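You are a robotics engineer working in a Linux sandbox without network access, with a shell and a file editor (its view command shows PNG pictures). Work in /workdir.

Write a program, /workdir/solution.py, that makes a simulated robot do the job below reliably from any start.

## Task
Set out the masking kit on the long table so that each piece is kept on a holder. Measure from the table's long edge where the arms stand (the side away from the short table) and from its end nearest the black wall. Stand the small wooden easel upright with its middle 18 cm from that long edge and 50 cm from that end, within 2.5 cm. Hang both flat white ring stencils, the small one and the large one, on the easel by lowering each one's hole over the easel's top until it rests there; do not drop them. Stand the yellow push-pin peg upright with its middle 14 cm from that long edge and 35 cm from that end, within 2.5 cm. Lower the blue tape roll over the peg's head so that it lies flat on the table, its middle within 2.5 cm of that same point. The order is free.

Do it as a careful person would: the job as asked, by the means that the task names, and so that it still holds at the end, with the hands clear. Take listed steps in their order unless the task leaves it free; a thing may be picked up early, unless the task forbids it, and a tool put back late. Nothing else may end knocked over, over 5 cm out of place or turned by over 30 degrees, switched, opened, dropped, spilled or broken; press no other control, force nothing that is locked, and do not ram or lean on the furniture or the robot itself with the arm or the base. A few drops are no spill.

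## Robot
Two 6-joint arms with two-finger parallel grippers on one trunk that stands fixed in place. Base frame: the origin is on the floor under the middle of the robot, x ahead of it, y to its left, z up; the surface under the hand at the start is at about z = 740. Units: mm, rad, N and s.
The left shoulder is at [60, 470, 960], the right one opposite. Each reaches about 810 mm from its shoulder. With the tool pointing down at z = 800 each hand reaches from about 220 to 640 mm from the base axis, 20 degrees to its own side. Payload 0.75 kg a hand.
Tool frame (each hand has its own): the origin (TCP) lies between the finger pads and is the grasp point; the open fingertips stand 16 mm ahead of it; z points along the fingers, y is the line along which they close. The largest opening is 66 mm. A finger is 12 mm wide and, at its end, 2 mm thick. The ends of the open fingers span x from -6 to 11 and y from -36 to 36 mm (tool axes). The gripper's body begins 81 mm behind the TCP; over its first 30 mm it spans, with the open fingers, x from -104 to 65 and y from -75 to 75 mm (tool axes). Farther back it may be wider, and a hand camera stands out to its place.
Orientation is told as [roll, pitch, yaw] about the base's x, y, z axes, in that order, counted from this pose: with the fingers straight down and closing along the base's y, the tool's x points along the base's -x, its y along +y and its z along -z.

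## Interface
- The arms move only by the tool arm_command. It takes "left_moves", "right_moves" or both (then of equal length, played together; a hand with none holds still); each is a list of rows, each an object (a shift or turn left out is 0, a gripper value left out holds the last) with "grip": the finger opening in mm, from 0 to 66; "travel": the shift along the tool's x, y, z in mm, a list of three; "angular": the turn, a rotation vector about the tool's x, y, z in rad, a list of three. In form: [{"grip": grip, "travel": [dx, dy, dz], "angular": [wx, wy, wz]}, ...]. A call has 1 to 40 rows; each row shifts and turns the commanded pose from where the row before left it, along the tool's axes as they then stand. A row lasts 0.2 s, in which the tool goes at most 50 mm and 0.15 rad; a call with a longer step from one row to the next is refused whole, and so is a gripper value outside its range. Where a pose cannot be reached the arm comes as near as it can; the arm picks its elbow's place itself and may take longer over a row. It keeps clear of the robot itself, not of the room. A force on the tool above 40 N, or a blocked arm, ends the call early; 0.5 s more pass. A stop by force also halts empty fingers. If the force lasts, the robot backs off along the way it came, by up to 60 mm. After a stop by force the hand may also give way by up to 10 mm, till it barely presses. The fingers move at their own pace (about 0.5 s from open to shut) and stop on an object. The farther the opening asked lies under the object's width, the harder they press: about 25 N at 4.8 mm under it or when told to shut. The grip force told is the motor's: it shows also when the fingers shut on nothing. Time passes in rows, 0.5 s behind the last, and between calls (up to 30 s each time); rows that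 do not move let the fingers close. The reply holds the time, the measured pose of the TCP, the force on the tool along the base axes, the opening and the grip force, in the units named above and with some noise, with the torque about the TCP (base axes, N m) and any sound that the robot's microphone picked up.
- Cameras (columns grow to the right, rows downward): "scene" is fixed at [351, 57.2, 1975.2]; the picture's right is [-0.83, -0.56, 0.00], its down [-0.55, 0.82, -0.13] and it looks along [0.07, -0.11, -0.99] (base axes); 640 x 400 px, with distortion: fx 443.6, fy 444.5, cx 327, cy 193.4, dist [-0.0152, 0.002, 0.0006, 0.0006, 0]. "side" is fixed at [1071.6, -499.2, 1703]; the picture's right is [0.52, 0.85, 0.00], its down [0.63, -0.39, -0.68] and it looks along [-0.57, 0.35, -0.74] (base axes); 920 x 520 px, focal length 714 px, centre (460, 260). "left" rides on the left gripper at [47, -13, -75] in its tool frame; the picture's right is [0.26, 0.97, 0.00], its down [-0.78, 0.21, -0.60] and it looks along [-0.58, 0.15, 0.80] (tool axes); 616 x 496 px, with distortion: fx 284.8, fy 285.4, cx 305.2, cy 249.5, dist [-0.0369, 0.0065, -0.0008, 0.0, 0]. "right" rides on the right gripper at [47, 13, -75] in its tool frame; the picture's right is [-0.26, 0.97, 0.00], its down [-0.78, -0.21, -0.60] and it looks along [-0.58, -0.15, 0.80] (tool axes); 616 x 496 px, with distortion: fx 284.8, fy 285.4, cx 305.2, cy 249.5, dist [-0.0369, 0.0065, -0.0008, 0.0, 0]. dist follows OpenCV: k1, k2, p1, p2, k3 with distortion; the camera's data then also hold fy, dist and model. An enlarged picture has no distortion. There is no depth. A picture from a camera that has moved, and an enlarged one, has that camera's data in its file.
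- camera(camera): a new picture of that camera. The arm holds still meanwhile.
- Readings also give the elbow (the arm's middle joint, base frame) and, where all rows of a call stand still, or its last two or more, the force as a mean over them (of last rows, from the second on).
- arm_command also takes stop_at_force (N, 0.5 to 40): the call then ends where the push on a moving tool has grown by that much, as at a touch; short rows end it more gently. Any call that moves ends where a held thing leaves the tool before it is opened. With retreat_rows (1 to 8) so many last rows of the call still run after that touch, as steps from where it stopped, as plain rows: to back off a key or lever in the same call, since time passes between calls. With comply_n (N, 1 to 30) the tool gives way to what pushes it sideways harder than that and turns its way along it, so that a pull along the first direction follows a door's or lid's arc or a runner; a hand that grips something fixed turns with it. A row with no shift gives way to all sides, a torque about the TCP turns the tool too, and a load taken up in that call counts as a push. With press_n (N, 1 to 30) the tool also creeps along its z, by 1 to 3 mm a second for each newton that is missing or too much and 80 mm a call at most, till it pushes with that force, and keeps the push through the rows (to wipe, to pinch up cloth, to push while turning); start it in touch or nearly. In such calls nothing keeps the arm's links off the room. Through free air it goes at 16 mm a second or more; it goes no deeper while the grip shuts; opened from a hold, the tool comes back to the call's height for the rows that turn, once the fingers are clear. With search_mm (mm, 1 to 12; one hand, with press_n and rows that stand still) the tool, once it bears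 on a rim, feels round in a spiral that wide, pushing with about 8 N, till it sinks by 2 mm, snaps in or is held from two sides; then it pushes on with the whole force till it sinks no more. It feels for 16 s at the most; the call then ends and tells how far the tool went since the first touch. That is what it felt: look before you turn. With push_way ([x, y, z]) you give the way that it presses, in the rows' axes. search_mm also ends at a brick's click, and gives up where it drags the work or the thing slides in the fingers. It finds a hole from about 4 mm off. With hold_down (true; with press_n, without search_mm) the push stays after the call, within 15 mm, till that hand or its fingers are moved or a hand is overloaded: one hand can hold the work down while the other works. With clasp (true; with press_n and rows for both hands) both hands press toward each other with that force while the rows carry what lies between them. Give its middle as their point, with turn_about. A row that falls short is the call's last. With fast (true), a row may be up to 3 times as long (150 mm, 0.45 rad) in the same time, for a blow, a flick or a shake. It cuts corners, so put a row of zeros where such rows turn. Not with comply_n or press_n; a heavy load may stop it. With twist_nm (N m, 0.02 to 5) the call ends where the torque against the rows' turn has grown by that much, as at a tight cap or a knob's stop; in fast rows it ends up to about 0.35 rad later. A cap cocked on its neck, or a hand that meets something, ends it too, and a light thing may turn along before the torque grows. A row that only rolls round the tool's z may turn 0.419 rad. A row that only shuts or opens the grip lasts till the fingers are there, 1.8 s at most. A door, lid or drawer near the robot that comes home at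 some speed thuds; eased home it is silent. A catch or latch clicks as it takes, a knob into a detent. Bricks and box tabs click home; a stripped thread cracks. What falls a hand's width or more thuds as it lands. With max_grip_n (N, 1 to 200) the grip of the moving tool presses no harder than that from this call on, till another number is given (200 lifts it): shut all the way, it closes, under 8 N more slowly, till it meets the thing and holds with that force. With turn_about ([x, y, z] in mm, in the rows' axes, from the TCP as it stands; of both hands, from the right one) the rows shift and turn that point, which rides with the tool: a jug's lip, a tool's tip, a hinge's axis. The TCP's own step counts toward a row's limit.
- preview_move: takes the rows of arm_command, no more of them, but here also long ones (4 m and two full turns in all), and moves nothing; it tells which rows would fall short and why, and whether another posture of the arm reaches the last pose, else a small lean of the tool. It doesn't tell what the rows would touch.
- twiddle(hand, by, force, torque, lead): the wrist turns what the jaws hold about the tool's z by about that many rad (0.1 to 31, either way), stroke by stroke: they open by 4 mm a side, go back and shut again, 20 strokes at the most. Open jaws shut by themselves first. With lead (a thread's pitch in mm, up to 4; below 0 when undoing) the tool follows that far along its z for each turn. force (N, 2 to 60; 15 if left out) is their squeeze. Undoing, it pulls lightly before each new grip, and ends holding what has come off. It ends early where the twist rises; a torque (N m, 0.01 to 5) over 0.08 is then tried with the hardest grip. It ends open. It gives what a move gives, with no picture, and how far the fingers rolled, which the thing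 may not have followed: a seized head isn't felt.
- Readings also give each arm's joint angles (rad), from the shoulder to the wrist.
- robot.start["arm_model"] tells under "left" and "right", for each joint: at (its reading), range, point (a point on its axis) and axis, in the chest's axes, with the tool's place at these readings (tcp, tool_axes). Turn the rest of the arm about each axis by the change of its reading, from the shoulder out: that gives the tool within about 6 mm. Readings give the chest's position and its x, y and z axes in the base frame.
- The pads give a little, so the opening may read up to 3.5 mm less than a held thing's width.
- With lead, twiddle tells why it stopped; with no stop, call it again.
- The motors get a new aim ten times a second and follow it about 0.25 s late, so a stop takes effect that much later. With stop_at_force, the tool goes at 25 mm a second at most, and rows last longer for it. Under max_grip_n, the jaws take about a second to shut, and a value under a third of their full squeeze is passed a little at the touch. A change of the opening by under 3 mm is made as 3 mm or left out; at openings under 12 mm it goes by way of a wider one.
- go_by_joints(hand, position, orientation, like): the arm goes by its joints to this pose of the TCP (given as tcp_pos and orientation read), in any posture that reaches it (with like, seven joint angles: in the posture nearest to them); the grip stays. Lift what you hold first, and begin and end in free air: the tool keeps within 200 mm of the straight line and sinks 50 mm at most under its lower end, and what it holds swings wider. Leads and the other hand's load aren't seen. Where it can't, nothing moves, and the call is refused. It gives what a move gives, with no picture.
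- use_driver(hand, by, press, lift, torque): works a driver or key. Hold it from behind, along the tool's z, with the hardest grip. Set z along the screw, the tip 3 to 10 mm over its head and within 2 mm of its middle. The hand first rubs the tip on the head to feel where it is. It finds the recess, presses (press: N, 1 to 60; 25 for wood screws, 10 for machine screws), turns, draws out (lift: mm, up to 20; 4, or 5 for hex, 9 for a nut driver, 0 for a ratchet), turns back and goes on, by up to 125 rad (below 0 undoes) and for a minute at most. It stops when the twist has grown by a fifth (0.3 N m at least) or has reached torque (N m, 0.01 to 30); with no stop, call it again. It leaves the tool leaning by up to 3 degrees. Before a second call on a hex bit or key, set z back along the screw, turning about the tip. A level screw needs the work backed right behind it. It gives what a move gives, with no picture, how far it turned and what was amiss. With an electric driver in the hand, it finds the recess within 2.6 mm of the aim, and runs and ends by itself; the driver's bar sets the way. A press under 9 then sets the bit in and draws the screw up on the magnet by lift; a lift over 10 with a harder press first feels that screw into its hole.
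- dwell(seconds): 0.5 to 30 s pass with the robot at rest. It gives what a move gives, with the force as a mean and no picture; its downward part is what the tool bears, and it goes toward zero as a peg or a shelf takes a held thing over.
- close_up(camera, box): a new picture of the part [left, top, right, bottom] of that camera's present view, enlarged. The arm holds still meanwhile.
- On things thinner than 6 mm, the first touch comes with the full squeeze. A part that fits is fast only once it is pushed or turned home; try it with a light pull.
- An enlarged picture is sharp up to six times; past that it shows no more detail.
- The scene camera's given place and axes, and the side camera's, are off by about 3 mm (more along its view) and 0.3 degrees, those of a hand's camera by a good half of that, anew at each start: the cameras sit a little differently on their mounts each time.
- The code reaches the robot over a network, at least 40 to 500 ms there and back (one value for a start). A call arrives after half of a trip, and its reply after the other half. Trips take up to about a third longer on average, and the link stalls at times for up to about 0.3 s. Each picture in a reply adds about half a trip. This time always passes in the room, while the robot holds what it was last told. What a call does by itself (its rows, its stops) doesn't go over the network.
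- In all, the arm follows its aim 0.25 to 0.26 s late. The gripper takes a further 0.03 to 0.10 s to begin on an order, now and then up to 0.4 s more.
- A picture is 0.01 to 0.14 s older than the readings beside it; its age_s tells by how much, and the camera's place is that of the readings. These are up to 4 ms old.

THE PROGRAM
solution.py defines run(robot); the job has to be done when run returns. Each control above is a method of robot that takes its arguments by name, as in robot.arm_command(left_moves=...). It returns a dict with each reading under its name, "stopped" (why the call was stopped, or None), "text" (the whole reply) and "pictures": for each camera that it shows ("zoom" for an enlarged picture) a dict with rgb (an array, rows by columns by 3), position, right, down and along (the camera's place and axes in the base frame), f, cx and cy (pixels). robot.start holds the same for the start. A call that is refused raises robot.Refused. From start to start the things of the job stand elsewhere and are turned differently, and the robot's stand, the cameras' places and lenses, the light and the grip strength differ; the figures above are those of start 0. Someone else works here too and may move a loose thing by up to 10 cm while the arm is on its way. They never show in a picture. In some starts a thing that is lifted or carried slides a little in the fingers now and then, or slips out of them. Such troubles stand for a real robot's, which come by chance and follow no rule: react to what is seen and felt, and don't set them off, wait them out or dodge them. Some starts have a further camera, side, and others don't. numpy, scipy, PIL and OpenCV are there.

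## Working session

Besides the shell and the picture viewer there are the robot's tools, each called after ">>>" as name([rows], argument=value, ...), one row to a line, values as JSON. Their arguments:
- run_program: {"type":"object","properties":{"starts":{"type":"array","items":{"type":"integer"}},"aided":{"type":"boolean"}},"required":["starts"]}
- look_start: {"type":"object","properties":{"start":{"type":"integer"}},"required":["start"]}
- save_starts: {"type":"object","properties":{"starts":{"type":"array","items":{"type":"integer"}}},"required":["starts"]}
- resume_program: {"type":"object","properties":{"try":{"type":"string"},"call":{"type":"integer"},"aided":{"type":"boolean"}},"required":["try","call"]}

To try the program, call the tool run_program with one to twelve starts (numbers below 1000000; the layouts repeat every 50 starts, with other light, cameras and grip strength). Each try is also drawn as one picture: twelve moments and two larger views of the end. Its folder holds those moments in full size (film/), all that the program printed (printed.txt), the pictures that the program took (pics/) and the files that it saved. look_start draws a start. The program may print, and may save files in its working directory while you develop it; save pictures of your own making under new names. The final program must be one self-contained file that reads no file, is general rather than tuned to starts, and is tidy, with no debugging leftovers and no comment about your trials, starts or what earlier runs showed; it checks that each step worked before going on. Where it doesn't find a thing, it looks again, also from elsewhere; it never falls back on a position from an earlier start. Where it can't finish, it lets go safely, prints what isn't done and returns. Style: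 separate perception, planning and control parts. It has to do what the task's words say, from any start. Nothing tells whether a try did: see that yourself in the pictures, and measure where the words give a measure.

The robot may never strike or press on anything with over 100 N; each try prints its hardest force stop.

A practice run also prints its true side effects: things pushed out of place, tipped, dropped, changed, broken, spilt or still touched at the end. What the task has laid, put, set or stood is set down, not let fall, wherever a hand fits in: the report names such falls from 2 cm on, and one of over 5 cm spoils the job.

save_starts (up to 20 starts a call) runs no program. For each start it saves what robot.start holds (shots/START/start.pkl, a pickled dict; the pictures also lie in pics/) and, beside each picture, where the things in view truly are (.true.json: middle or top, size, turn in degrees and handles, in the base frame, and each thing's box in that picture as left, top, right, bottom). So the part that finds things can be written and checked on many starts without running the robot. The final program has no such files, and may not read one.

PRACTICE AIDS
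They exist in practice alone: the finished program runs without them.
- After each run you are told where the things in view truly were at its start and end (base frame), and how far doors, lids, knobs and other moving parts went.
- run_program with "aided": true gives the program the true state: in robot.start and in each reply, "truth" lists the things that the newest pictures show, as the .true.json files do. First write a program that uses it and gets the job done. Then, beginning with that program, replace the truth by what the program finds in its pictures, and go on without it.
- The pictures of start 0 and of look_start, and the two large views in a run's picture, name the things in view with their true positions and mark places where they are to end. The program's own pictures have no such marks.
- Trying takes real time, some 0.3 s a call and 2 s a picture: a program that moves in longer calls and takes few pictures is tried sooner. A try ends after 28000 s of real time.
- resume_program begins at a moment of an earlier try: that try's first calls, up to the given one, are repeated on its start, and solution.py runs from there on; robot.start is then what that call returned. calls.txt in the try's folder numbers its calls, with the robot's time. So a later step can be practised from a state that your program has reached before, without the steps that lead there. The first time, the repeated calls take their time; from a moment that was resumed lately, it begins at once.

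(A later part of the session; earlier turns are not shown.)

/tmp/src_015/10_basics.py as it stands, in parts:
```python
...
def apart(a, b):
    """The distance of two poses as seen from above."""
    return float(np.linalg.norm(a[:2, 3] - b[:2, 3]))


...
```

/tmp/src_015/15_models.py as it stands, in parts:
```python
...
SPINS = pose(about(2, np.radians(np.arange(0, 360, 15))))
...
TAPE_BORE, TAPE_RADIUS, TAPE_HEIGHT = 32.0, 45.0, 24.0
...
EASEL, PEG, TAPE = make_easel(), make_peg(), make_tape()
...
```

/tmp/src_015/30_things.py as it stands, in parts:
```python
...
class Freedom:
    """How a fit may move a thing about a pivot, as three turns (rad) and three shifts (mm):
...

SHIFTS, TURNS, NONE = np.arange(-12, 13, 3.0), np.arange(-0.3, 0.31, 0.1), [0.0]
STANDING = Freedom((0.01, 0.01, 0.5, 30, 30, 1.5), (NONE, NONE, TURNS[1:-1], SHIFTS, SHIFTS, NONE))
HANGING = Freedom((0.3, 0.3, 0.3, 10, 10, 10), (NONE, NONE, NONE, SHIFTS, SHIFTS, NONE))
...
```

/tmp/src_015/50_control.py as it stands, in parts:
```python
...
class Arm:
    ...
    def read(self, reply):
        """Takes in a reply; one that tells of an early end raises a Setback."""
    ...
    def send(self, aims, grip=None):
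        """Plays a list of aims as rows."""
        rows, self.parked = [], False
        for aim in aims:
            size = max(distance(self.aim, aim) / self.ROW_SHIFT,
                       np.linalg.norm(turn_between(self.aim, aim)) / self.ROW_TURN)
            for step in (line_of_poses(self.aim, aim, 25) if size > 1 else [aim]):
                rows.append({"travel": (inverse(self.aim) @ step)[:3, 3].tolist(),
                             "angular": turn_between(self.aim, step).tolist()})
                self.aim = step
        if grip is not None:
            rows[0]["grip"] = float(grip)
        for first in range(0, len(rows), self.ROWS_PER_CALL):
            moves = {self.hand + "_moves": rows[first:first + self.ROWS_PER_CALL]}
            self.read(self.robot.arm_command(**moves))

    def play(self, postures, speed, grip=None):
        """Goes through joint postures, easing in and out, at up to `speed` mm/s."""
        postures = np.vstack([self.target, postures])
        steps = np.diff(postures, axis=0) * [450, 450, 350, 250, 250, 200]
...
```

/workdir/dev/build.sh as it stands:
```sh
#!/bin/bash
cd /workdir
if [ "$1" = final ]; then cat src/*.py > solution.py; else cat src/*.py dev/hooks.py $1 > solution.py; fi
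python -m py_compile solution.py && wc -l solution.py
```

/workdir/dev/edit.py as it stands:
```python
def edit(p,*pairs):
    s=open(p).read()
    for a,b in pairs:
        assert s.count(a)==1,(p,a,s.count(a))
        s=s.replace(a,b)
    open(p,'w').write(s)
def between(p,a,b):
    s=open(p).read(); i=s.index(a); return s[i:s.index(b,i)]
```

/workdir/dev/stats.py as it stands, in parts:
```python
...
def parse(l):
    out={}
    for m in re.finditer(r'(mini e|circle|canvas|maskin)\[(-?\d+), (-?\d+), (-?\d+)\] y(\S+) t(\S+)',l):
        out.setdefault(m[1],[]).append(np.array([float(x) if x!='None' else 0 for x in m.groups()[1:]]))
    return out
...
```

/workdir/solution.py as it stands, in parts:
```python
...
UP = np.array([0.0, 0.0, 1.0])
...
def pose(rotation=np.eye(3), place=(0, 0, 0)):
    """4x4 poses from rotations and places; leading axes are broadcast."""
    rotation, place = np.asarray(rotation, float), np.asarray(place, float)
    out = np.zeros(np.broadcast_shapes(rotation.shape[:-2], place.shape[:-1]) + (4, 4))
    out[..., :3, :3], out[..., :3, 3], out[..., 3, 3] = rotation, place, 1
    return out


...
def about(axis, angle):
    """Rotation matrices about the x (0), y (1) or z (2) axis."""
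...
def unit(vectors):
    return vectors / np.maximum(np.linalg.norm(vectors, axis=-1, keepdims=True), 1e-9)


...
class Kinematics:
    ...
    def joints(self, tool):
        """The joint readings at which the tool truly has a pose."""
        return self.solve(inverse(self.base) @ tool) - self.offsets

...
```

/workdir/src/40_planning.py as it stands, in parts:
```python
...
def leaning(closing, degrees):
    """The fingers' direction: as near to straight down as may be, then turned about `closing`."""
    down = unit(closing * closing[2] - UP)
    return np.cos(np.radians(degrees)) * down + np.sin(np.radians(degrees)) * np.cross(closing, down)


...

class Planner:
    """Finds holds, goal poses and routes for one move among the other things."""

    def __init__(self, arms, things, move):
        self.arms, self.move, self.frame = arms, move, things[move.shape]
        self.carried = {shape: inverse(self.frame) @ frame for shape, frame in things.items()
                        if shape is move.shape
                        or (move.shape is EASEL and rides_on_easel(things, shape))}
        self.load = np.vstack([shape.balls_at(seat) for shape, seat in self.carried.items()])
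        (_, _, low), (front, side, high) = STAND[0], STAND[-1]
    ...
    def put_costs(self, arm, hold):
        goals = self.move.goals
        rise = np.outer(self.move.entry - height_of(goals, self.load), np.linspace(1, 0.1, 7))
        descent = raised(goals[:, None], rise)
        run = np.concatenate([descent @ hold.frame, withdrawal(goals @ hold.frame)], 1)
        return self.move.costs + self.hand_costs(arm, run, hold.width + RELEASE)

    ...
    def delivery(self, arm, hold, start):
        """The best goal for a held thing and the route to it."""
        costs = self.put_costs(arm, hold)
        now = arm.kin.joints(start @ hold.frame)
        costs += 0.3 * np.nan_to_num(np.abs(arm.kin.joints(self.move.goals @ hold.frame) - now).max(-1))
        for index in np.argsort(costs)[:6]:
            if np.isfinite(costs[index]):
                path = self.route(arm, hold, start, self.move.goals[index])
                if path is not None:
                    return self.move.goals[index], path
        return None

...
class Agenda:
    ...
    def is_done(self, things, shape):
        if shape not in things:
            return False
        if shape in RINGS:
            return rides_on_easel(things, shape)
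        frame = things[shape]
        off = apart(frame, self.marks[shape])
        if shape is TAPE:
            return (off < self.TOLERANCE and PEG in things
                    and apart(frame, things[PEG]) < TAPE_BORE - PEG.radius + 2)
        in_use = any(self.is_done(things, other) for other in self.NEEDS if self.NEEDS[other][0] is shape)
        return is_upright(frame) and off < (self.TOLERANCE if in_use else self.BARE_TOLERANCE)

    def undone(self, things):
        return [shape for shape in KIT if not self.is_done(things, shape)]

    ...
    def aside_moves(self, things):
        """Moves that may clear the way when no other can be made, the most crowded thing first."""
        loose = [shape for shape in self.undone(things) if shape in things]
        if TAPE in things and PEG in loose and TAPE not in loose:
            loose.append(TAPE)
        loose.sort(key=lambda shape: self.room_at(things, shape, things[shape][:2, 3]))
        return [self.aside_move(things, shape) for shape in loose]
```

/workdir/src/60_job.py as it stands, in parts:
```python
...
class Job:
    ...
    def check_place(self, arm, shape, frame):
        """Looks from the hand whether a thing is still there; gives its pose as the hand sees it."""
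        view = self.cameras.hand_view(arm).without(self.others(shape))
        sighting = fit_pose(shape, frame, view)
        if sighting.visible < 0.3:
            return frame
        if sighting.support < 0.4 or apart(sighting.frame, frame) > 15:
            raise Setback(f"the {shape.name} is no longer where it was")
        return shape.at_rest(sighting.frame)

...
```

>>> run_program(starts=[51,64,66,73], aided=true)

```text
start 51: the program ran to its end; ended at 639 s after 487 calls; force stops 0; side effects: none; picture: runs/016_start51/film.png
truly, at the start (base frame, mm): mini easel middle [606.0, 125.0, 810.0], turned -159.0 degrees; long table far end top [705.0, 5.0, 740.0], turned -90.0 degrees; circle stencil middle [360.0, 111.0, 742.0], turned 180.0 degrees; circle stencil middle [365.0, 260.0, 742.0], turned 180.0 degrees; canvas riser middle [552.0, -265.0, 755.0], turned -111.0 degrees; masking tape roll middle [412.0, -369.0, 752.0], turned -47.0 degrees
truly, at the end (base frame, mm): mini easel middle [506.0, 38.0, 810.0], turned -151.0 degrees; long table far end top [705.0, 5.0, 740.0], turned -90.0 degrees; circle stencil middle [502.0, 44.0, 819.0], turned -149.0 degrees; circle stencil middle [505.0, 40.0, 775.0], turned 82.0 degrees; canvas riser middle [466.0, -108.0, 755.0], turned -37.0 degrees; masking tape roll middle [467.0, -113.0, 752.0], turned -30.0 degrees
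Setback: the peg is no longer where it was.
Setback: the peg is no longer where it was.
Setback: the peg is no longer where it was.
Setback: the peg is no longer where it was.
Setback: the peg is no longer where it was.
Setback: the tape roll is no longer where it was.
Done.

start 64: the program ran to its end; ended at 578 s after 374 calls; force stops 0; side effects: none; picture: runs/016_start64/film.png
truly, at the start (base frame, mm): mini easel middle [497.0, -78.0, 810.0], turned -73.0 degrees; long table far end top [655.0, 5.0, 740.0], turned -90.0 degrees; circle stencil middle [310.0, 111.0, 742.0], turned 180.0 degrees; circle stencil middle [315.0, 260.0, 742.0], turned 180.0 degrees; canvas riser middle [650.0, -350.0, 755.0], turned 114.0 degrees; masking tape roll middle [478.0, -350.0, 752.0], turned 93.0 degrees
truly, at the end (base frame, mm): mini easel middle [457.0, 43.0, 810.0], turned -31.0 degrees; long table far end top [655.0, 5.0, 740.0], turned -90.0 degrees; circle stencil middle [454.0, 39.0, 818.0], turned -155.0 degrees; circle stencil middle [457.0, 43.0, 775.0], turned -133.0 degrees; canvas riser middle [415.0, -108.0, 755.0], turned 128.0 degrees; masking tape roll middle [417.0, -114.0, 752.0], turned 103.0 degrees
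Setback: the easel is no longer where it was.
Done.

start 66: the program ran to its end; ended at 541 s after 417 calls; force stops 0; side effects: none; picture: runs/016_start66/film.png
truly, at the start (base frame, mm): mini easel middle [623.0, 221.0, 810.0], turned 75.0 degrees; long table far end top [655.0, 55.0, 740.0], turned -90.0 degrees; circle stencil middle [310.0, 161.0, 742.0], turned 180.0 degrees; circle stencil middle [315.0, 310.0, 742.0], turned 180.0 degrees; canvas riser middle [494.0, -144.0, 755.0], turned 28.0 degrees; masking tape roll middle [456.0, -271.0, 752.0], turned 76.0 degrees; paint cup middle [610.0, 900.0, 783.0], turned -25.0 degrees
truly, at the end (base frame, mm): mini easel middle [454.0, 95.0, 810.0], turned 85.0 degrees; long table far end top [655.0, 55.0, 740.0], turned -90.0 degrees; circle stencil middle [460.0, 96.0, 818.0], turned -147.0 degrees; circle stencil middle [455.0, 96.0, 776.0], turned -120.0 degrees; canvas riser middle [414.0, -63.0, 755.0], turned 27.0 degrees; masking tape roll middle [417.0, -66.0, 752.0], turned 90.0 degrees
Setback: the peg is no longer where it was.
Done.

start 73: the program ran to its end; ended at 493 s after 421 calls; force stops 0; side effects: none; picture: runs/016_start73/film.png
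truly, at the start (base frame, mm): mini easel middle [432.0, -66.0, 810.0], turned 64.0 degrees; long table far end top [655.0, 5.0, 740.0], turned -90.0 degrees; circle stencil middle [310.0, 111.0, 742.0], turned 180.0 degrees; circle stencil middle [315.0, 260.0, 742.0], turned 180.0 degrees; canvas riser middle [453.0, -253.0, 755.0], turned -113.0 degrees; masking tape roll middle [507.0, -393.0, 752.0], turned -33.0 degrees
truly, at the end (base frame, mm): mini easel middle [456.0, 40.0, 810.0], turned 45.0 degrees; long table far end top [655.0, 5.0, 740.0], turned -90.0 degrees; circle stencil middle [459.0, 35.0, 817.0], turned 133.0 degrees; circle stencil middle [457.0, 40.0, 775.0], turned 123.0 degrees; canvas riser middle [415.0, -111.0, 755.0], turned -126.0 degrees; masking tape roll middle [408.0, -112.0, 752.0], turned -3.0 degrees
Setback: the peg is no longer where it was.
Done.
```

```bash
cd /workdir; grep -n -B6 "SETBACK" runs/016_start51/log.txt | cut -c1-220; grep -n -E "PLAN|PUT|INJECT" runs/016_start51/log.txt | cut -c1-160
```

```text
520-[ 352.5]   fit#161 tape roll sup 1.00 vis 1.00 mis 0.36 [ 511.4 -127.3   -0.7] yaw -120 tilt 0.2 d [ 0.1  0.1 -0. ] rot [-0. -0. -0.] watch
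521-[ 352.5]   fit#162 easel sup 0.75 vis 0.17 mis 0.79 [514.3  40.7   0. ] yaw -149 tilt 0.0 d [2.  1.3 0. ] rot [ 0.  -0.   1.4] watch
522-[ 352.5]     call 264 picture ['right']
523-[ 352.5]   fit#163 peg sup 0.00 vis 0.00 mis 0.00 [ 513.3 -123.8    0. ] yaw 75 tilt 0.0 d [0. 0. 0.] rot [0. 0. 0.] check_place
524-[ 356.0]     call 266 picture ['right']
525-[ 356.0]   fit#164 peg sup 0.27 vis 0.45 mis 1.26 [ 522.3 -104.5    0.1] yaw 75 tilt 0.0 d [ 9.  19.3  0.1] rot [-0.  0. -0.] check_place
526:[ 356.0] SETBACK the peg is no longer where it was
--
550-[ 370.5]   fit#172 tape roll sup 1.00 vis 1.00 mis 0.37 [ 511.4 -127.4   -0.7] yaw -120 tilt 0.2 d [ 0.1  0.1 -0. ] rot [-0. -0.  0.] watch
551-[ 370.5]   fit#173 easel sup 0.75 vis 0.17 mis 0.79 [514.1  40.7   0. ] yaw -149 tilt 0.0 d [1.9 1.2 0. ] rot [0.  0.  1.3] watch
552-[ 370.5]     call 278 picture ['right']
553-[ 370.5]   fit#174 peg sup 0.00 vis 0.00 mis 0.00 [ 513.3 -123.8    0. ] yaw 75 tilt 0.0 d [0. 0. 0.] rot [0. 0. 0.] check_place
554-[ 374.1]     call 280 picture ['right']
555-[ 374.1]   fit#175 peg sup 0.29 vis 0.47 mis 1.28 [ 520.4 -103.7    0.1] yaw 75 tilt 0.0 d [ 7.  20.1  0.1] rot [-0.  0.  0.] check_place
556:[ 374.1] SETBACK the peg is no longer where it was
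--
580-[ 388.7]   fit#183 tape roll sup 1.00 vis 1.00 mis 0.37 [ 511.4 -127.3   -0.7] yaw -120 tilt 0.2 d [ 0.1  0.1 -0. ] rot [-0. -0.  0.] watch
581-[ 388.7]   fit#184 easel sup 0.75 vis 0.17 mis 0.80 [514.1  40.6   0. ] yaw -148 tilt 0.0 d [1.9 1.1 0. ] rot [0.  0.  1.4] watch
582-[ 388.7]     call 292 picture ['right']
583-[ 388.7]   fit#185 peg sup 0.00 vis 0.00 mis 0.00 [ 513.3 -123.8    0. ] yaw 75 tilt 0.0 d [0. 0. 0.] rot [0. 0. 0.] check_place
584-[ 392.4]     call 294 picture ['right']
585-[ 392.4]   fit#186 peg sup 0.25 vis 0.48 mis 1.26 [ 521.9 -105.2    0.1] yaw 75 tilt 0.0 d [ 8.6 18.6  0.1] rot [-0.  0. -0.] check_place
586:[ 392.4] SETBACK the peg is no longer where it was
--
610-[ 407.0]   fit#194 tape roll sup 1.00 vis 1.00 mis 0.36 [ 511.4 -127.3   -0.7] yaw -120 tilt 0.2 d [ 0.1  0.1 -0. ] rot [-0. -0.  0.] watch
611-[ 407.0]   fit#195 easel sup 0.72 vis 0.18 mis 0.80 [514.5  40.5   0. ] yaw -148 tilt 0.0 d [2.2 1.  0. ] rot [ 0.  -0.   2.2] watch
612-[ 407.0]     call 306 picture ['right']
613-[ 407.0]   fit#196 peg sup 0.00 vis 0.00 mis 0.00 [ 513.3 -123.8    0. ] yaw 75 tilt 0.0 d [0. 0. 0.] rot [0. 0. 0.] check_place
614-[ 410.7]     call 308 picture ['right']
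615-[ 410.7]   fit#197 peg sup 0.39 vis 0.47 mis 1.13 [ 522.7 -106.     0.1] yaw 75 tilt 0.0 d [ 9.4 17.8  0.1] rot [0. 0. 0.] check_place
616:[ 410.7] SETBACK the peg is no longer where it was
--
640-[ 425.7]   fit#205 tape roll sup 1.00 vis 1.00 mis 0.36 [ 511.4 -127.3   -0.7] yaw -120 tilt 0.2 d [ 0.1  0.1 -0. ] rot [-0. -0. -0.] watch
641-[ 425.7]   fit#206 easel sup 0.75 vis 0.17 mis 0.80 [514.2  40.7   0. ] yaw -148 tilt 0.0 d [2.  1.3 0. ] rot [0.  0.  1.5] watch
642-[ 425.7]     call 320 picture ['right']
643-[ 425.7]   fit#207 peg sup 0.00 vis 0.00 mis 0.00 [ 513.3 -123.8    0. ] yaw 75 tilt 0.0 d [0. 0. 0.] rot [0. 0. 0.] check_place
644-[ 429.2]     call 322 picture ['right']
645-[ 429.2]   fit#208 peg sup 0.31 vis 0.48 mis 1.24 [ 522.6 -105.8    0.1] yaw 75 tilt 0.0 d [ 9.3 18.   0.1] rot [0. 0. 0.] check_place
646:[ 429.2] SETBACK the peg is no longer where it was
--
895-[ 577.8]   fit#294 tape roll sup 0.99 vis 0.85 mis 0.15 [ 568.9 -198.5   -0.5] yaw -120 tilt 0.0 d [ 1.4  1.4 -0.5] rot [ 0.  0. -0.] check_place
896-[ 577.8]     truth mini e[506, 38, 810] y-151.0 t0 circle[502, 44, 819] y-149.0 t14 circle[505, 40, 775] y82.0 t9 canvas[466, -108, 755] y-37.0 t0 maskin[575, -142, 752] y-47.0 t0
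897-[ 580.3]   right follow at [ 541.8 -232.8   37.4] err [ -4.4  -2.9 -10.6] 1.2deg gap 35.0 gf 0.0 F [-1.2, -0.4, 4.2] bend 0.98
898-[ 582.2]   right settle at [ 546.7 -229.1   48.2] err [0.5 0.8 0.2] 0.1deg gap 35.0 gf 0.0 F [-3.3, -2.5, -9.6] bend 0.96
899-[ 582.2]     call 441 picture ['right']
900-[ 582.2]   fit#295 tape roll sup 0.01 vis 0.77 mis 1.58 [ 572.4 -216.3   -0. ] yaw -120 tilt 0.0 d [  3.5 -17.8  -0. ] rot [ 0. -0. -0.] check_place
901:[ 582.2] SETBACK the tape roll is no longer where it was
36:[  39.0] PLAN easel  ('left', 6.6, 0.5, 'lean 35', '[612.1 126.8  -0.1] yaw -159 tilt 0.3')
91:[  91.4] PUT easel [546.5  73.1   0. ] yaw -150 tilt 0.0
108:[  94.4] PLAN peg  ('right', 22, 0.3, 'lean 20', '[ 559.1 -262.    -0.1] yaw 165 tilt 0.1')
169:[ 134.8] PUT peg [ 516.4 -123.8    0. ] yaw -180 tilt 0.0
186:[ 137.8] PLAN tape roll  ('right', 13.0, 0.0, 'lean 0', '[ 420.2 -365.8   -0.7] yaw -120 tilt 0.4')
250:[ 186.4] PUT tape roll [ 512.5 -127.5    0. ] yaw -120 tilt 0.0
267:[ 189.2] PLAN large ring  ('left', 20.0, 2.0, 'lean 30', '[371.4 259.9  -0.8] yaw -30 tilt 0.5')
334:[ 245.3] PUT large ring [542.5  73.5  38.7] yaw -120 tilt 8.0
351:[ 248.4] PLAN small ring  ('left', 20.0, 0.0, 'lean 0', '[367.  112.   -0.4] yaw 90 tilt 0.2')
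418:[ 298.4] PUT small ring [538.2  76.8  78.7] yaw 120 tilt 16.0
435:[ 301.1] INJECT true marks
436:[ 301.1] PLAN easel  ('left', 6.6, 0.5, 'lean 35', '[540.2  71.8  -0. ] yaw -152 tilt 0.1')
497:[ 342.3] PUT easel [513.9  42.    0. ] yaw -150 tilt 0.0
514:[ 345.5] PLAN peg  None
515:[ 345.5] PLAN peg aside ('right', 22.5, 3, 'lean 48', '[ 513.3 -123.8   -0.1] yaw 75 tilt 0.1')
544:[ 363.8] PLAN peg  None
545:[ 363.8] PLAN peg aside ('right', 22.5, 3, 'lean 48', '[ 513.3 -123.8   -0.1] yaw 75 tilt 0.1')
574:[ 381.8] PLAN peg  None
575:[ 381.8] PLAN peg aside ('right', 22.5, 3, 'lean 48', '[ 513.3 -123.8   -0.1] yaw 75 tilt 0.1')
604:[ 400.1] PLAN peg  None
605:[ 400.1] PLAN peg aside ('right', 22.5, 3, 'lean 48', '[ 513.3 -123.8   -0.1] yaw 75 tilt 0.1')
634:[ 418.5] PLAN peg  None
635:[ 418.5] PLAN peg aside ('right', 22.5, 3, 'lean 48', '[ 513.3 -123.8   -0.1] yaw 75 tilt 0.1')
664:[ 437.1] PLAN peg  None
665:[ 437.1] PLAN peg aside ('right', 22.5, 3, 'lean 48', '[ 513.3 -123.8   -0.1] yaw -120 tilt 0.1')
720:[ 481.5] PUT peg [ 499.5 -268.     0. ] yaw -90 tilt 0.0
737:[ 483.6] PLAN peg  None
738:[ 483.6] PLAN tape roll aside ('right', 13.0, 0.0, 'lean 0', '[ 511.3 -127.4   -0.7] yaw -135 tilt 0.2')
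794:[ 521.6] PUT tape roll [ 569.4 -197.9    0. ] yaw -135 tilt 0.0
811:[ 524.2] PLAN peg  ('right', 22, 0.3, 'lean 20', '[ 495.9 -270.     0. ] yaw 135 tilt 0.1')
868:[ 563.8] PUT peg [ 474.2 -108.1    0. ] yaw 165 tilt 0.0
885:[ 566.9] PLAN tape roll  ('right', 13.0, 0.0, 'lean 0', '[ 567.4 -199.9   -0.6] yaw -120 tilt 0.2')
922:[ 589.6] PLAN tape roll  ('right', 13.0, 1.0, 'lean 15', '[ 581.5 -139.9   -0.6] yaw -90 tilt 0.2')
986:[ 633.1] PUT tape roll [ 476.2 -111.     0. ] yaw -75 tilt 0.0
```

```bash
cd /workdir; python - <<'E'
exec(open('dev/edit.py').read())
p='src/40_planning.py'
edit(p,(between(p,'        loose = [shape for shape in self.undone','        loose.sort('),'''        loose = [shape for shape in self.undone(things) if shape in things]
        if PEG in loose and peg_is_in_tape(things):
            loose = [shape for shape in loose if shape not in (PEG, TAPE)] + [TAPE]
'''),
('''            return (off < self.TOLERANCE and PEG in things
                    and apart(frame, things[PEG]) < TAPE_BORE - PEG.radius + 2)
''','''            return off < self.TOLERANCE and peg_is_in_tape(things)
'''),
('''class Planner:
''','''def peg_is_in_tape(things):
    return (PEG in things and TAPE in things
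            and apart(things[PEG], things[TAPE]) < TAPE_BORE - PEG.radius + 2)


class Planner:
'''))
E
awk 'length>100{print FILENAME":"FNR": "$0}' src/*.py; python -m pyflakes --version; python -m flake8 --version; python -m pycodestyle --version; python -m vulture --version
```

```text
src/15_models.py:108:         spans = np.linalg.norm(np.cross(unit(points - eye)[:, None], self.balls[:, :3] - eye), axis=-1)
src/30_things.py:26: GRIPPED = Freedom((0.004, 0.004, 0.15, 4, 4, 1), (NONE, NONE, TURNS, SHIFTS[2:-2], SHIFTS[2:-2], NONE))
src/30_things.py:132:         disc = cv2.getStructuringElement(cv2.MORPH_ELLIPSE, (int(2 * shape.radius / pitch) | 1,) * 2)
src/40_planning.py:47:     return np.cos(np.radians(degrees)) * down + np.sin(np.radians(degrees)) * np.cross(closing, down)
src/40_planning.py:220:         costs += 0.3 * np.nan_to_num(np.abs(arm.kin.joints(self.move.goals @ hold.frame) - now).max(-1))
src/40_planning.py:254:     turns = np.concatenate([SPINS[:, :3, :3] @ about(1, np.radians(tilt)) for tilt in (0, 8, 16, 24)])
src/40_planning.py:307:         in_use = any(self.is_done(things, other) for other in self.NEEDS if self.NEEDS[other][0] is shape)
src/40_planning.py:322:         taken = [(frame[:2, 3], other.radius) for other, frame in [*things.items(), *self.marks.items()]
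src/60_job.py:115:         """Looks from the hand whether a thing is still there; gives its pose as the hand sees it."""
python3.13: No module named pyflakes
python3.13: No module named flake8
python3.13: No module named pycodestyle
python3.13: No module named vulture
```

```bash
cd /workdir; python - <<'E'
exec(open('dev/edit.py').read())
edit('src/15_models.py',('''        spans = np.linalg.norm(np.cross(unit(points - eye)[:, None], self.balls[:, :3] - eye), axis=-1)
''','''        rays = unit(points - eye)[:, None]
        spans = np.linalg.norm(np.cross(rays, self.balls[:, :3] - eye), axis=-1)
'''))
edit('src/30_things.py',('''GRIPPED = Freedom((0.004, 0.004, 0.15, 4, 4, 1), (NONE, NONE, TURNS, SHIFTS[2:-2], SHIFTS[2:-2], NONE))
''','''GRIPPED = Freedom((0.004, 0.004, 0.15, 4, 4, 1), (NONE, NONE, TURNS, NUDGES, NUDGES, NONE))
'''),('''SHIFTS, TURNS, NONE = np.arange(-12, 13, 3.0), np.arange(-0.3, 0.31, 0.1), [0.0]
''','''SHIFTS, NUDGES = np.arange(-12, 13, 3.0), np.arange(-6, 7, 3.0)
TURNS, NONE = np.arange(-0.3, 0.31, 0.1), [0.0]
'''),('''        disc = cv2.getStructuringElement(cv2.MORPH_ELLIPSE, (int(2 * shape.radius / pitch) | 1,) * 2)
''','''        across = int(2 * shape.radius / pitch) | 1
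        disc = cv2.getStructuringElement(cv2.MORPH_ELLIPSE, (across, across))
'''))
edit('src/40_planning.py',('''    down = unit(closing * closing[2] - UP)
    return np.cos(np.radians(degrees)) * down + np.sin(np.radians(degrees)) * np.cross(closing, down)
''','''    down, angle = unit(closing * closing[2] - UP), np.radians(degrees)
    return np.cos(angle) * down + np.sin(angle) * np.cross(closing, down)
'''),('''        costs = self.put_costs(arm, hold)
        now = arm.kin.joints(start @ hold.frame)
        costs += 0.3 * np.nan_to_num(np.abs(arm.kin.joints(self.move.goals @ hold.frame) - now).max(-1))
''','''        travel = arm.kin.joints(self.move.goals @ hold.frame) - arm.kin.joints(start @ hold.frame)
        costs = self.put_costs(arm, hold) + 0.3 * np.nan_to_num(np.abs(travel).max(-1))
'''),('''    turns = np.concatenate([SPINS[:, :3, :3] @ about(1, np.radians(tilt)) for tilt in (0, 8, 16, 24)])
''','''    tilts = about(1, np.radians([0, 8, 16, 24]))
    turns = np.concatenate([SPINS[:, :3, :3] @ tilt for tilt in tilts])
'''),('''        in_use = any(self.is_done(things, other) for other in self.NEEDS if self.NEEDS[other][0] is shape)
''','''        in_use = any(self.is_done(things, other)
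                     for other, needs in self.NEEDS.items() if needs[0] is shape)
'''),('''        taken = [(frame[:2, 3], other.radius) for other, frame in [*things.items(), *self.marks.items()]
                 if other is not shape]
''','''        taken = [(frame[:2, 3], other.radius)
                 for other, frame in [*things.items(), *self.marks.items()] if other is not shape]
'''))
edit('src/60_job.py',('''"""Looks from the hand whether a thing is still there; gives its pose as the hand sees it."""''','''"""Looks from the hand whether a thing is still there, and gives its pose."""'''))
edit('src/50_control.py',('''            self.read(self.robot.arm_command(**moves))
''','''            try:
                self.read(self.robot.arm_command(**moves))
            except self.robot.Refused as refusal:
                self.read({**self.reply, "stopped": f"refuses to move: {refusal}"})
'''))
E
awk 'length>100{print FILENAME":"FNR": "$0}' src/*.py; dev/build.sh final; python - <<'E'
import ast,re,collections
src=open('/workdir/solution.py').read(); t=ast.parse(src)
names=set()
for n in ast.walk(t):
    if isinstance(n,(ast.FunctionDef,ast.ClassDef)): names.add(n.name)
    if isinstance(n,ast.Name) and isinstance(n.ctx,ast.Store): names.add(n.id)
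    if isinstance(n,ast.Attribute) and isinstance(n.ctx,ast.Store): names.add(n.attr)
    if isinstance(n,(ast.Import,ast.ImportFrom)): names|={a.asname or a.name for a in n.names}
loads=collections.Counter()
for n in ast.walk(t):
    if isinstance(n,ast.Name) and isinstance(n.ctx,ast.Load): loads[n.id]+=1
    if isinstance(n,ast.Attribute) and isinstance(n.ctx,ast.Load): loads[n.attr]+=1
print([n for n in names if not loads[n]])
# unused args / locals per function
for f in ast.walk(t):
    if isinstance(f,ast.FunctionDef):
        st={n.id for n in ast.walk(f) if isinstance(n,ast.Name) and isinstance(n.ctx,ast.Store)}|{a.arg for a in f.args.args}
        ld={n.id for n in ast.walk(f) if isinstance(n,ast.Name) and isinstance(n.ctx,ast.Load)}
        if st-ld-{'_'}: print(f.name,st-ld-{'_'})
E
cd dev; cat t_plan.py; time python t_plan.py 0 1 2 3 | tail -30
```

```text
1595 solution.py
['_', '__init__']
exec(open('/workdir/dev/lib.py').read())
def simulate(arms,things,ag,verbose=True):
    j=Job.__new__(Job);j.arms,j.things,j.agenda,j.failures,j.set_aside=arms,things,ag,collections.Counter(),set();seq=[]
    for n in range(12):
        t0=time.time();c=j.choose()
        if c is None: break
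        pl,plan=c;move=pl.move
        goal,path=pl.delivery(plan.arm,plan.hold,raised(plan.start,25))
        T0,T1=plan.start@plan.hold.frame,goal@plan.hold.frame;kin=plan.arm.kin
        k=[j for j,g in enumerate(move.goals) if np.allclose(g,goal)][0]
        pc,qc=pl.pick_costs(plan.arm,plan.hold,plan.start[None])[0],pl.put_costs(plan.arm,plan.hold)[k]
        bend=min((kin.joints(path@plan.hold.frame)[:,2]).min(),kin.joints(withdrawal(T0))[:,2].min())-kin.crook
        seq.append(f"{move.shape.name[:5]}{'*'*move.is_aside}:{plan.arm.hand[0]}{plan.hold.width:.0f}/{180-np.degrees(tilt_of(T0)):.0f} c{pc:.1f}+{qc:.1f} b{bend:.1f}")
        if verbose: print(f'  {move.shape.name:10s} {plan.arm.hand:5s} w{plan.hold.width:4.0f} hc{plan.hold.cost:.1f} pick{pc:.1f} put{qc:.1f} lean {180-np.degrees(tilt_of(T0)):.0f}/{180-np.degrees(tilt_of(T1)):.0f} tilt {np.degrees(tilt_of(goal)):.0f} z {goal[2,3]-740:.0f} hmax {height_of(path,pl.load).max():.0f} n{len(path)} yaw {np.degrees(heading(goal)):.0f} bend {bend:.2f} {time.time()-t0:.1f}s')
        if move.is_aside: j.set_aside.add(move.shape)
        else: j.set_aside.clear()
        things[move.shape]=goal if move.shape not in RINGS or move.is_aside else pose(place=[*things[EASEL][:2,3],740+(35 if move.shape is LARGE_RING else 76)])
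    return [s.name for s in ag.undone(things)],seq
if __name__=='__main__':
  for i in map(int,sys.argv[1:]):
    u,seq=simulate(*setup(i),verbose=len(sys.argv)<5);print(i,u,' | '.join(seq),flush=True)
0 [] easel:l7/50 c0.0+0.0 b1.1 | peg:r22/20 c0.0+0.0 b1.1 | tape :r13/0 c0.0+0.9 b1.3 | large:l20/0 c0.0+3.6 b1.4 | small:l20/0 c0.0+2.9 b1.4
1 [] easel:l7/35 c0.0+0.0 b1.1 | peg:r22/20 c0.0+0.0 b1.1 | tape :r13/0 c0.0+0.9 b1.1 | large:l20/30 c0.0+4.2 b0.8 | small:l20/0 c0.0+2.3 b0.9
2 [] easel:l7/35 c0.2+0.0 b1.0 | peg:r22/35 c1.1+0.0 b0.8 | tape :r13/0 c0.0+0.9 b1.3 | large:l20/30 c0.0+1.8 b1.4 | small:l20/0 c0.0+1.8 b1.5
3 [] easel:l7/50 c0.1+0.0 b1.0 | peg:r22/0 c0.0+0.0 b1.1 | tape :r13/0 c0.0+0.9 b1.4 | large:l20/30 c0.0+3.9 b0.8 | small:l20/0 c0.0+2.1 b1.2
real	0m35.924s
user	0m34.540s
sys	0m0.877s
```

```bash
cd /workdir; cp -r src /tmp/src_017; dev/build.sh
```

```text
1685 solution.py
```

>>> run_program(starts=[302,353,404,455,510,561,612,665,717,770,825,878], aided=true)

```text
start 302: the program ran to its end; ended at 321 s after 234 calls; force stops 0; side effects: none; picture: runs/017_start302/film.png
truly, at the start (base frame, mm): mini easel middle [447.0, 189.0, 810.0], turned -75.0 degrees; long table far end top [605.0, 55.0, 740.0], turned -90.0 degrees; circle stencil middle [260.0, 161.0, 742.0], turned 180.0 degrees; circle stencil middle [265.0, 310.0, 742.0], turned 180.0 degrees; canvas riser middle [528.0, 8.0, 755.0], turned -179.0 degrees; masking tape roll middle [280.0, -120.0, 752.0], turned -52.0 degrees
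truly, at the end (base frame, mm): mini easel middle [410.0, 97.0, 810.0], turned -104.0 degrees; long table far end top [605.0, 55.0, 740.0], turned -90.0 degrees; circle stencil middle [403.0, 99.0, 819.0], turned 39.0 degrees; circle stencil middle [410.0, 96.0, 775.0], turned 8.0 degrees; canvas riser middle [365.0, -62.0, 755.0], turned -153.0 degrees; masking tape roll middle [363.0, -59.0, 752.0], turned 10.0 degrees
Setback: the large ring is no longer where it was.
Done.

start 353: the program ran to its end; ended at 452 s after 265 calls; force stops 0; side effects: none; picture: runs/017_start353/film.png
truly, at the start (base frame, mm): mini easel middle [529.0, -37.0, 810.0], turned -158.0 degrees; long table far end top [655.0, 5.0, 740.0], turned -90.0 degrees; circle stencil middle [310.0, 111.0, 742.0], turned 180.0 degrees; circle stencil middle [315.0, 260.0, 742.0], turned 180.0 degrees; canvas riser middle [416.0, -272.0, 755.0], turned 0.0 degrees; masking tape roll middle [510.0, -366.0, 752.0], turned -122.0 degrees
truly, at the end (base frame, mm): mini easel middle [464.0, 32.0, 810.0], turned -135.0 degrees; long table far end top [655.0, 5.0, 740.0], turned -90.0 degrees; circle stencil middle [460.0, 36.0, 818.0], turned -135.0 degrees; circle stencil middle [463.0, 33.0, 775.0], turned -154.0 degrees; canvas riser middle [416.0, -109.0, 755.0], turned 0.0 degrees; masking tape roll middle [413.0, -106.0, 752.0], turned -75.0 degrees
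Setback: the peg is no longer where it was.
Done.

start 404: the program ran to its end; ended at 292 s after 219 calls; force stops 0; side effects: none; picture: runs/017_start404/film.png
truly, at the start (base frame, mm): mini easel middle [466.0, 226.0, 810.0], turned 86.0 degrees; long table far end top [655.0, 5.0, 740.0], turned -90.0 degrees; circle stencil middle [310.0, 111.0, 742.0], turned 180.0 degrees; circle stencil middle [315.0, 260.0, 742.0], turned 180.0 degrees; canvas riser middle [559.0, -9.0, 755.0], turned 171.0 degrees; masking tape roll middle [383.0, -325.0, 752.0], turned -101.0 degrees
truly, at the end (base frame, mm): mini easel middle [458.0, 43.0, 810.0], turned 58.0 degrees; long table far end top [655.0, 5.0, 740.0], turned -90.0 degrees; circle stencil middle [463.0, 41.0, 818.0], turned -139.0 degrees; circle stencil middle [458.0, 41.0, 775.0], turned -126.0 degrees; canvas riser middle [417.0, -113.0, 755.0], turned -159.0 degrees; masking tape roll middle [415.0, -109.0, 752.0], turned -42.0 degrees
Done.

start 455: the program ran to its end; ended at 332 s after 219 calls; force stops 0; side effects: none; picture: runs/017_start455/film.png
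truly, at the start (base frame, mm): mini easel middle [555.0, -97.0, 810.0], turned 159.0 degrees; long table far end top [705.0, 5.0, 740.0], turned -90.0 degrees; circle stencil middle [360.0, 111.0, 742.0], turned 180.0 degrees; circle stencil middle [365.0, 260.0, 742.0], turned 180.0 degrees; canvas riser middle [709.0, -305.0, 755.0], turned -173.0 degrees; masking tape roll middle [513.0, -279.0, 752.0], turned 14.0 degrees
truly, at the end (base frame, mm): mini easel middle [505.0, 37.0, 810.0], turned 164.0 degrees; long table far end top [705.0, 5.0, 740.0], turned -90.0 degrees; circle stencil middle [506.0, 44.0, 818.0], turned -121.0 degrees; circle stencil middle [506.0, 39.0, 775.0], turned 120.0 degrees; canvas riser middle [467.0, -107.0, 755.0], turned -173.0 degrees; masking tape roll middle [467.0, -111.0, 752.0], turned 53.0 degrees
Done.

start 510: the program ran to its end; ended at 336 s after 242 calls; force stops 0; side effects: none; picture: runs/017_start510/film.png
truly, at the start (base frame, mm): mini easel middle [585.0, 2.0, 810.0], turned -64.0 degrees; long table far end top [605.0, 5.0, 740.0], turned -90.0 degrees; circle stencil middle [260.0, 111.0, 742.0], turned 180.0 degrees; circle stencil middle [265.0, 260.0, 742.0], turned 180.0 degrees; canvas riser middle [419.0, -273.0, 755.0], turned 70.0 degrees; masking tape roll middle [337.0, -268.0, 752.0], turned 75.0 degrees
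truly, at the end (base frame, mm): mini easel middle [409.0, 38.0, 810.0], turned -30.0 degrees; long table far end top [605.0, 5.0, 740.0], turned -90.0 degrees; circle stencil middle [406.0, 34.0, 818.0], turned 174.0 degrees; circle stencil middle [408.0, 37.0, 776.0], turned -116.0 degrees; canvas riser middle [366.0, -112.0, 755.0], turned 84.0 degrees; masking tape roll middle [373.0, -110.0, 752.0], turned 64.0 degrees; paint cup middle [560.0, 850.0, 783.0], turned -25.0 degrees
Setback: the small ring is no longer where it was.
Done.

start 561: the program ran to its end; ended at 321 s after 240 calls; force stops 0; side effects: none; picture: runs/017_start561/film.png
truly, at the start (base frame, mm): mini easel middle [631.0, 189.0, 810.0], turned 49.0 degrees; long table far end top [705.0, 55.0, 740.0], turned -90.0 degrees; circle stencil middle [360.0, 161.0, 742.0], turned 180.0 degrees; circle stencil middle [365.0, 310.0, 742.0], turned 180.0 degrees; canvas riser middle [687.0, -192.0, 755.0], turned -130.0 degrees; masking tape roll middle [512.0, -340.0, 752.0], turned 92.0 degrees
truly, at the end (base frame, mm): mini easel middle [509.0, 94.0, 810.0], turned 14.0 degrees; long table far end top [705.0, 55.0, 740.0], turned -90.0 degrees; circle stencil middle [509.0, 89.0, 818.0], turned 110.0 degrees; circle stencil middle [509.0, 93.0, 775.0], turned -94.0 degrees; canvas riser middle [470.0, -52.0, 755.0], turned -132.0 degrees; masking tape roll middle [468.0, -58.0, 752.0], turned 92.0 degrees
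Setback: the large ring is no longer where it was.
Done.

start 612: the program ran to its end; ended at 285 s after 240 calls; force stops 0; side effects: none; picture: runs/017_start612/film.png
truly, at the start (base frame, mm): mini easel middle [599.0, 32.0, 810.0], turned -126.0 degrees; long table far end top [655.0, 5.0, 740.0], turned -90.0 degrees; circle stencil middle [310.0, 111.0, 742.0], turned 180.0 degrees; circle stencil middle [315.0, 260.0, 742.0], turned 180.0 degrees; canvas riser middle [521.0, -195.0, 755.0], turned -43.0 degrees; masking tape roll middle [359.0, -323.0, 752.0], turned -21.0 degrees
truly, at the end (base frame, mm): mini easel middle [453.0, 41.0, 810.0], turned -151.0 degrees; long table far end top [655.0, 5.0, 740.0], turned -90.0 degrees; circle stencil middle [449.0, 47.0, 819.0], turned -114.0 degrees; circle stencil middle [452.0, 42.0, 776.0], turned 113.0 degrees; canvas riser middle [413.0, -117.0, 755.0], turned -29.0 degrees; masking tape roll middle [410.0, -113.0, 752.0], turned 59.0 degrees
Setback: the tape roll is no longer where it was.
Done.

start 665: the program ran to its end; ended at 307 s after 234 calls; force stops 0; side effects: none; picture: runs/017_start665/film.png
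truly, at the start (base frame, mm): mini easel middle [651.0, 135.0, 810.0], turned 106.0 degrees; long table far end top [705.0, -45.0, 740.0], turned -90.0 degrees; circle stencil middle [360.0, 61.0, 742.0], turned 180.0 degrees; circle stencil middle [365.0, 210.0, 742.0], turned 180.0 degrees; canvas riser middle [607.0, -327.0, 755.0], turned 89.0 degrees; masking tape roll middle [407.0, -453.0, 752.0], turned 100.0 degrees; paint cup middle [660.0, 800.0, 783.0], turned -25.0 degrees; paint cup middle [660.0, 900.0, 783.0], turned 75.0 degrees; canvas riser middle [720.0, 721.0, 755.0], turned 180.0 degrees
truly, at the end (base frame, mm): mini easel middle [510.0, -18.0, 810.0], turned 90.0 degrees; long table far end top [705.0, -45.0, 740.0], turned -90.0 degrees; circle stencil middle [515.0, -16.0, 818.0], turned -147.0 degrees; circle stencil middle [511.0, -19.0, 775.0], turned -169.0 degrees; canvas riser middle [466.0, -162.0, 755.0], turned 93.0 degrees; masking tape roll middle [464.0, -168.0, 752.0], turned 114.0 degrees
Setback: the peg is no longer where it was.
Done.

start 717: the program ran to its end; ended at 288 s after 243 calls; force stops 0; side effects: none; picture: runs/017_start717/film.png
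truly, at the start (base frame, mm): mini easel middle [573.0, -33.0, 810.0], turned 174.0 degrees; long table far end top [655.0, 5.0, 740.0], turned -90.0 degrees; circle stencil middle [310.0, 111.0, 742.0], turned 180.0 degrees; circle stencil middle [315.0, 260.0, 742.0], turned 180.0 degrees; canvas riser middle [637.0, -201.0, 755.0], turned 114.0 degrees; masking tape roll middle [431.0, -347.0, 752.0], turned -151.0 degrees
truly, at the end (base frame, mm): mini easel middle [457.0, 42.0, 810.0], turned 149.0 degrees; long table far end top [655.0, 5.0, 740.0], turned -90.0 degrees; circle stencil middle [459.0, 48.0, 817.0], turned 96.0 degrees; circle stencil middle [458.0, 42.0, 775.0], turned 109.0 degrees; canvas riser middle [412.0, -109.0, 755.0], turned 113.0 degrees; masking tape roll middle [415.0, -110.0, 752.0], turned -144.0 degrees
Setback: the easel is no longer where it was.
Done.

start 770: the program ran to its end; ended at 313 s after 214 calls; force stops 0; side effects: none; picture: runs/017_start770/film.png
truly, at the start (base frame, mm): mini easel middle [638.0, 172.0, 810.0], turned -171.0 degrees; long table far end top [655.0, 5.0, 740.0], turned -90.0 degrees; circle stencil middle [310.0, 111.0, 742.0], turned 180.0 degrees; circle stencil middle [315.0, 260.0, 742.0], turned 180.0 degrees; canvas riser middle [539.0, -184.0, 755.0], turned -128.0 degrees; masking tape roll middle [404.0, -281.0, 752.0], turned -30.0 degrees; paint cup middle [610.0, 850.0, 783.0], turned -25.0 degrees
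truly, at the end (base frame, mm): mini easel middle [459.0, 37.0, 810.0], turned 150.0 degrees; long table far end top [655.0, 5.0, 740.0], turned -90.0 degrees; circle stencil middle [460.0, 41.0, 817.0], turned 146.0 degrees; circle stencil middle [460.0, 39.0, 775.0], turned -117.0 degrees; canvas riser middle [415.0, -120.0, 755.0], turned -112.0 degrees; masking tape roll middle [413.0, -115.0, 752.0], turned 15.0 degrees
Done.

start 825: the program ran to its end; ended at 288 s after 223 calls; force stops 0; side effects: none; picture: runs/017_start825/film.png
truly, at the start (base frame, mm): mini easel middle [498.0, -42.0, 810.0], turned 98.0 degrees; long table far end top [655.0, 5.0, 740.0], turned -90.0 degrees; circle stencil middle [310.0, 111.0, 742.0], turned 180.0 degrees; circle stencil middle [315.0, 260.0, 742.0], turned 180.0 degrees; canvas riser middle [469.0, -153.0, 755.0], turned 128.0 degrees; masking tape roll middle [484.0, -305.0, 752.0], turned -147.0 degrees
truly, at the end (base frame, mm): mini easel middle [457.0, 40.0, 810.0], turned 105.0 degrees; long table far end top [655.0, 5.0, 740.0], turned -90.0 degrees; circle stencil middle [462.0, 43.0, 818.0], turned -162.0 degrees; circle stencil middle [459.0, 40.0, 775.0], turned 97.0 degrees; canvas riser middle [416.0, -107.0, 755.0], turned 143.0 degrees; masking tape roll middle [420.0, -110.0, 752.0], turned -93.0 degrees
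Done.

start 878: the program ran to its end; ended at 316 s after 220 calls; force stops 0; side effects: none; picture: runs/017_start878/film.png
truly, at the start (base frame, mm): mini easel middle [642.0, 87.0, 810.0], turned -169.0 degrees; long table far end top [655.0, 5.0, 740.0], turned -90.0 degrees; circle stencil middle [310.0, 111.0, 742.0], turned 180.0 degrees; circle stencil middle [315.0, 260.0, 742.0], turned 180.0 degrees; canvas riser middle [529.0, -196.0, 755.0], turned 134.0 degrees; masking tape roll middle [415.0, -310.0, 752.0], turned -124.0 degrees
truly, at the end (base frame, mm): mini easel middle [459.0, 38.0, 810.0], turned 151.0 degrees; long table far end top [655.0, 5.0, 740.0], turned -90.0 degrees; circle stencil middle [459.0, 42.0, 817.0], turned 145.0 degrees; circle stencil middle [460.0, 39.0, 776.0], turned -162.0 degrees; canvas riser middle [416.0, -112.0, 755.0], turned 153.0 degrees; masking tape roll middle [417.0, -106.0, 752.0], turned -78.0 degrees
Done.
```

```bash
cd /workdir; python dev/stats.py 017; grep -E "PLAN|PUT|SETBACK|CORNER|STOPPED|REFUSED|TEXT" runs/017_start353/log.txt | cut -c1-200; grep -l -E "STOPPED|REFUSED|TEXT|Traceback" runs/017_*/log.txt
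```

```text
017_start302  ea fall  1 t 1 mv 1 | pe fall  1 t 1 mv 1 | ta fall  0 t 1 mv 0 | la fall  9 t25/24 push  0 et1 | sm fall  2 t16/16 push  3 et0
017_start353  ea fall  1 t 0 mv 0 | pe fall  0 t 0 mv 1 | ta fall  1 t 0 mv 1 | la fall 10 t 8/ 8 push  4 et0 | sm fall  4 t16/16 push  3 et0
017_start404  ea fall  0 t 0 mv 0 | pe fall  1 t 0 mv 1 | ta fall  0 t 0 mv 1 | la fall  6 t25/24 push  2 et2 | sm fall  4 t24/24 push  1 et0
017_start455  ea fall  0 t 0 mv 1 | pe fall  1 t 1 mv 1 | ta fall  0 t 0 mv 0 | la fall  3 t 7/ 8 push  2 et0 | sm fall  3 t24/24 push  2 et0
017_start510  ea fall  1 t 0 mv 1 | pe fall  0 t 0 mv 0 | ta fall  0 t 0 mv 0 | la fall  7 t24/24 push  1 et1 | sm fall  5 t24/24 push  1 et0
017_start561  ea fall  3 t 1 mv 2 | pe fall  1 t 0 mv 1 | ta fall  0 t 0 mv 0 | la fall 10 t 8/ 8 push  0 et0 | sm fall  6 t24/24 push  1 et0
017_start612  ea fall  1 t 0 mv 1 | pe fall  0 t 0 mv 1 | ta fall  1 t 1 mv 1 | la fall  9 t17/16 push  1 et2 | sm fall  2 t16/16 push  5 et0
017_start665  ea fall  0 t 0 mv 0 | pe fall  0 t 0 mv 0 | ta fall  0 t 0 mv 1 | la fall 10 t24/24 push  1 et0 | sm fall  6 t23/24 push  2 et0
017_start717  ea fall  1 t 0 mv 1 | pe fall  0 t 0 mv 0 | ta fall  0 t 0 mv 0 | la fall  8 t24/24 push  1 et0 | sm fall  6 t24/24 push  2 et0
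017_start770  ea fall  1 t 0 mv 0 | pe fall  2 t 0 mv 0 | ta fall  0 t 0 mv 0 | la fall  1 t 8/ 8 push  1 et0 | sm fall  5 t24/24 push  2 et0
017_start825  ea fall  0 t 0 mv 0 | pe fall  0 t 0 mv 0 | ta fall  1 t 1 mv 1 | la fall 10 t24/24 push  0 et0 | sm fall  5 t23/24 push  2 et0
017_start878  ea fall  1 t 0 mv 1 | pe fall  0 t 1 mv 0 | ta fall  0 t 0 mv 0 | la fall  9 t11/ 8 push  0 et0 | sm fall  5 t24/24 push  1 et0
[  48.9] CORNER [ 280. -455.    0.] yaw 0 tilt 0.0 base [3.9 6.4 3.4] [(array([ 1. ,  0.4,  0.3, -2.4, -1.5, -0.2]), array([ 2. , -2.1,  0.1])), (array([ 0.6,  0.7, -0.2, -2.1, -0.9, -2.1]), array([-2
[  48.9] PLAN easel  ('left', 6.6, 0.2, 'lean 50', '[532.2 -32.6   0.1] yaw -158 tilt 0.3')
[ 129.1] PUT easel [460.  45.   0.] yaw -135 tilt 0.0
[ 132.7] PLAN peg  ('right', 22, 0.0, 'lean 0', '[ 419.8 -268.1    0.1] yaw 0 tilt 0.0')
[ 191.8] PUT peg [ 420. -105.    0.] yaw 0 tilt 0.0
[ 195.1] PLAN tape roll  ('right', 13.0, 0.0, 'lean 0', '[ 513.2 -362.1   -0.4] yaw 150 tilt 0.1')
[ 234.4] SETBACK the peg is no longer where it was
[ 252.5] PLAN tape roll  ('right', 13.0, 0.0, 'lean 0', '[ 514.4 -362.1   -0.4] yaw 150 tilt 0.1')
[ 307.0] PUT tape roll [ 414.  -106.9    0. ] yaw -165 tilt 0.0
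[ 310.3] PLAN large ring  ('left', 20.0, 2.0, 'lean 30', '[319.2 264.3  -0.2] yaw -0 tilt 0.1')
[ 377.6] PUT large ring [463.9  43.6  38.9] yaw 15 tilt 8.0
[ 380.5] PLAN small ring  ('left', 20.0, 0.0, 'lean 0', '[314.2 115.4  -0.1] yaw 90 tilt 0.1')
[ 444.1] PUT small ring [461.3  42.7  78.6] yaw 135 tilt 16.0
```

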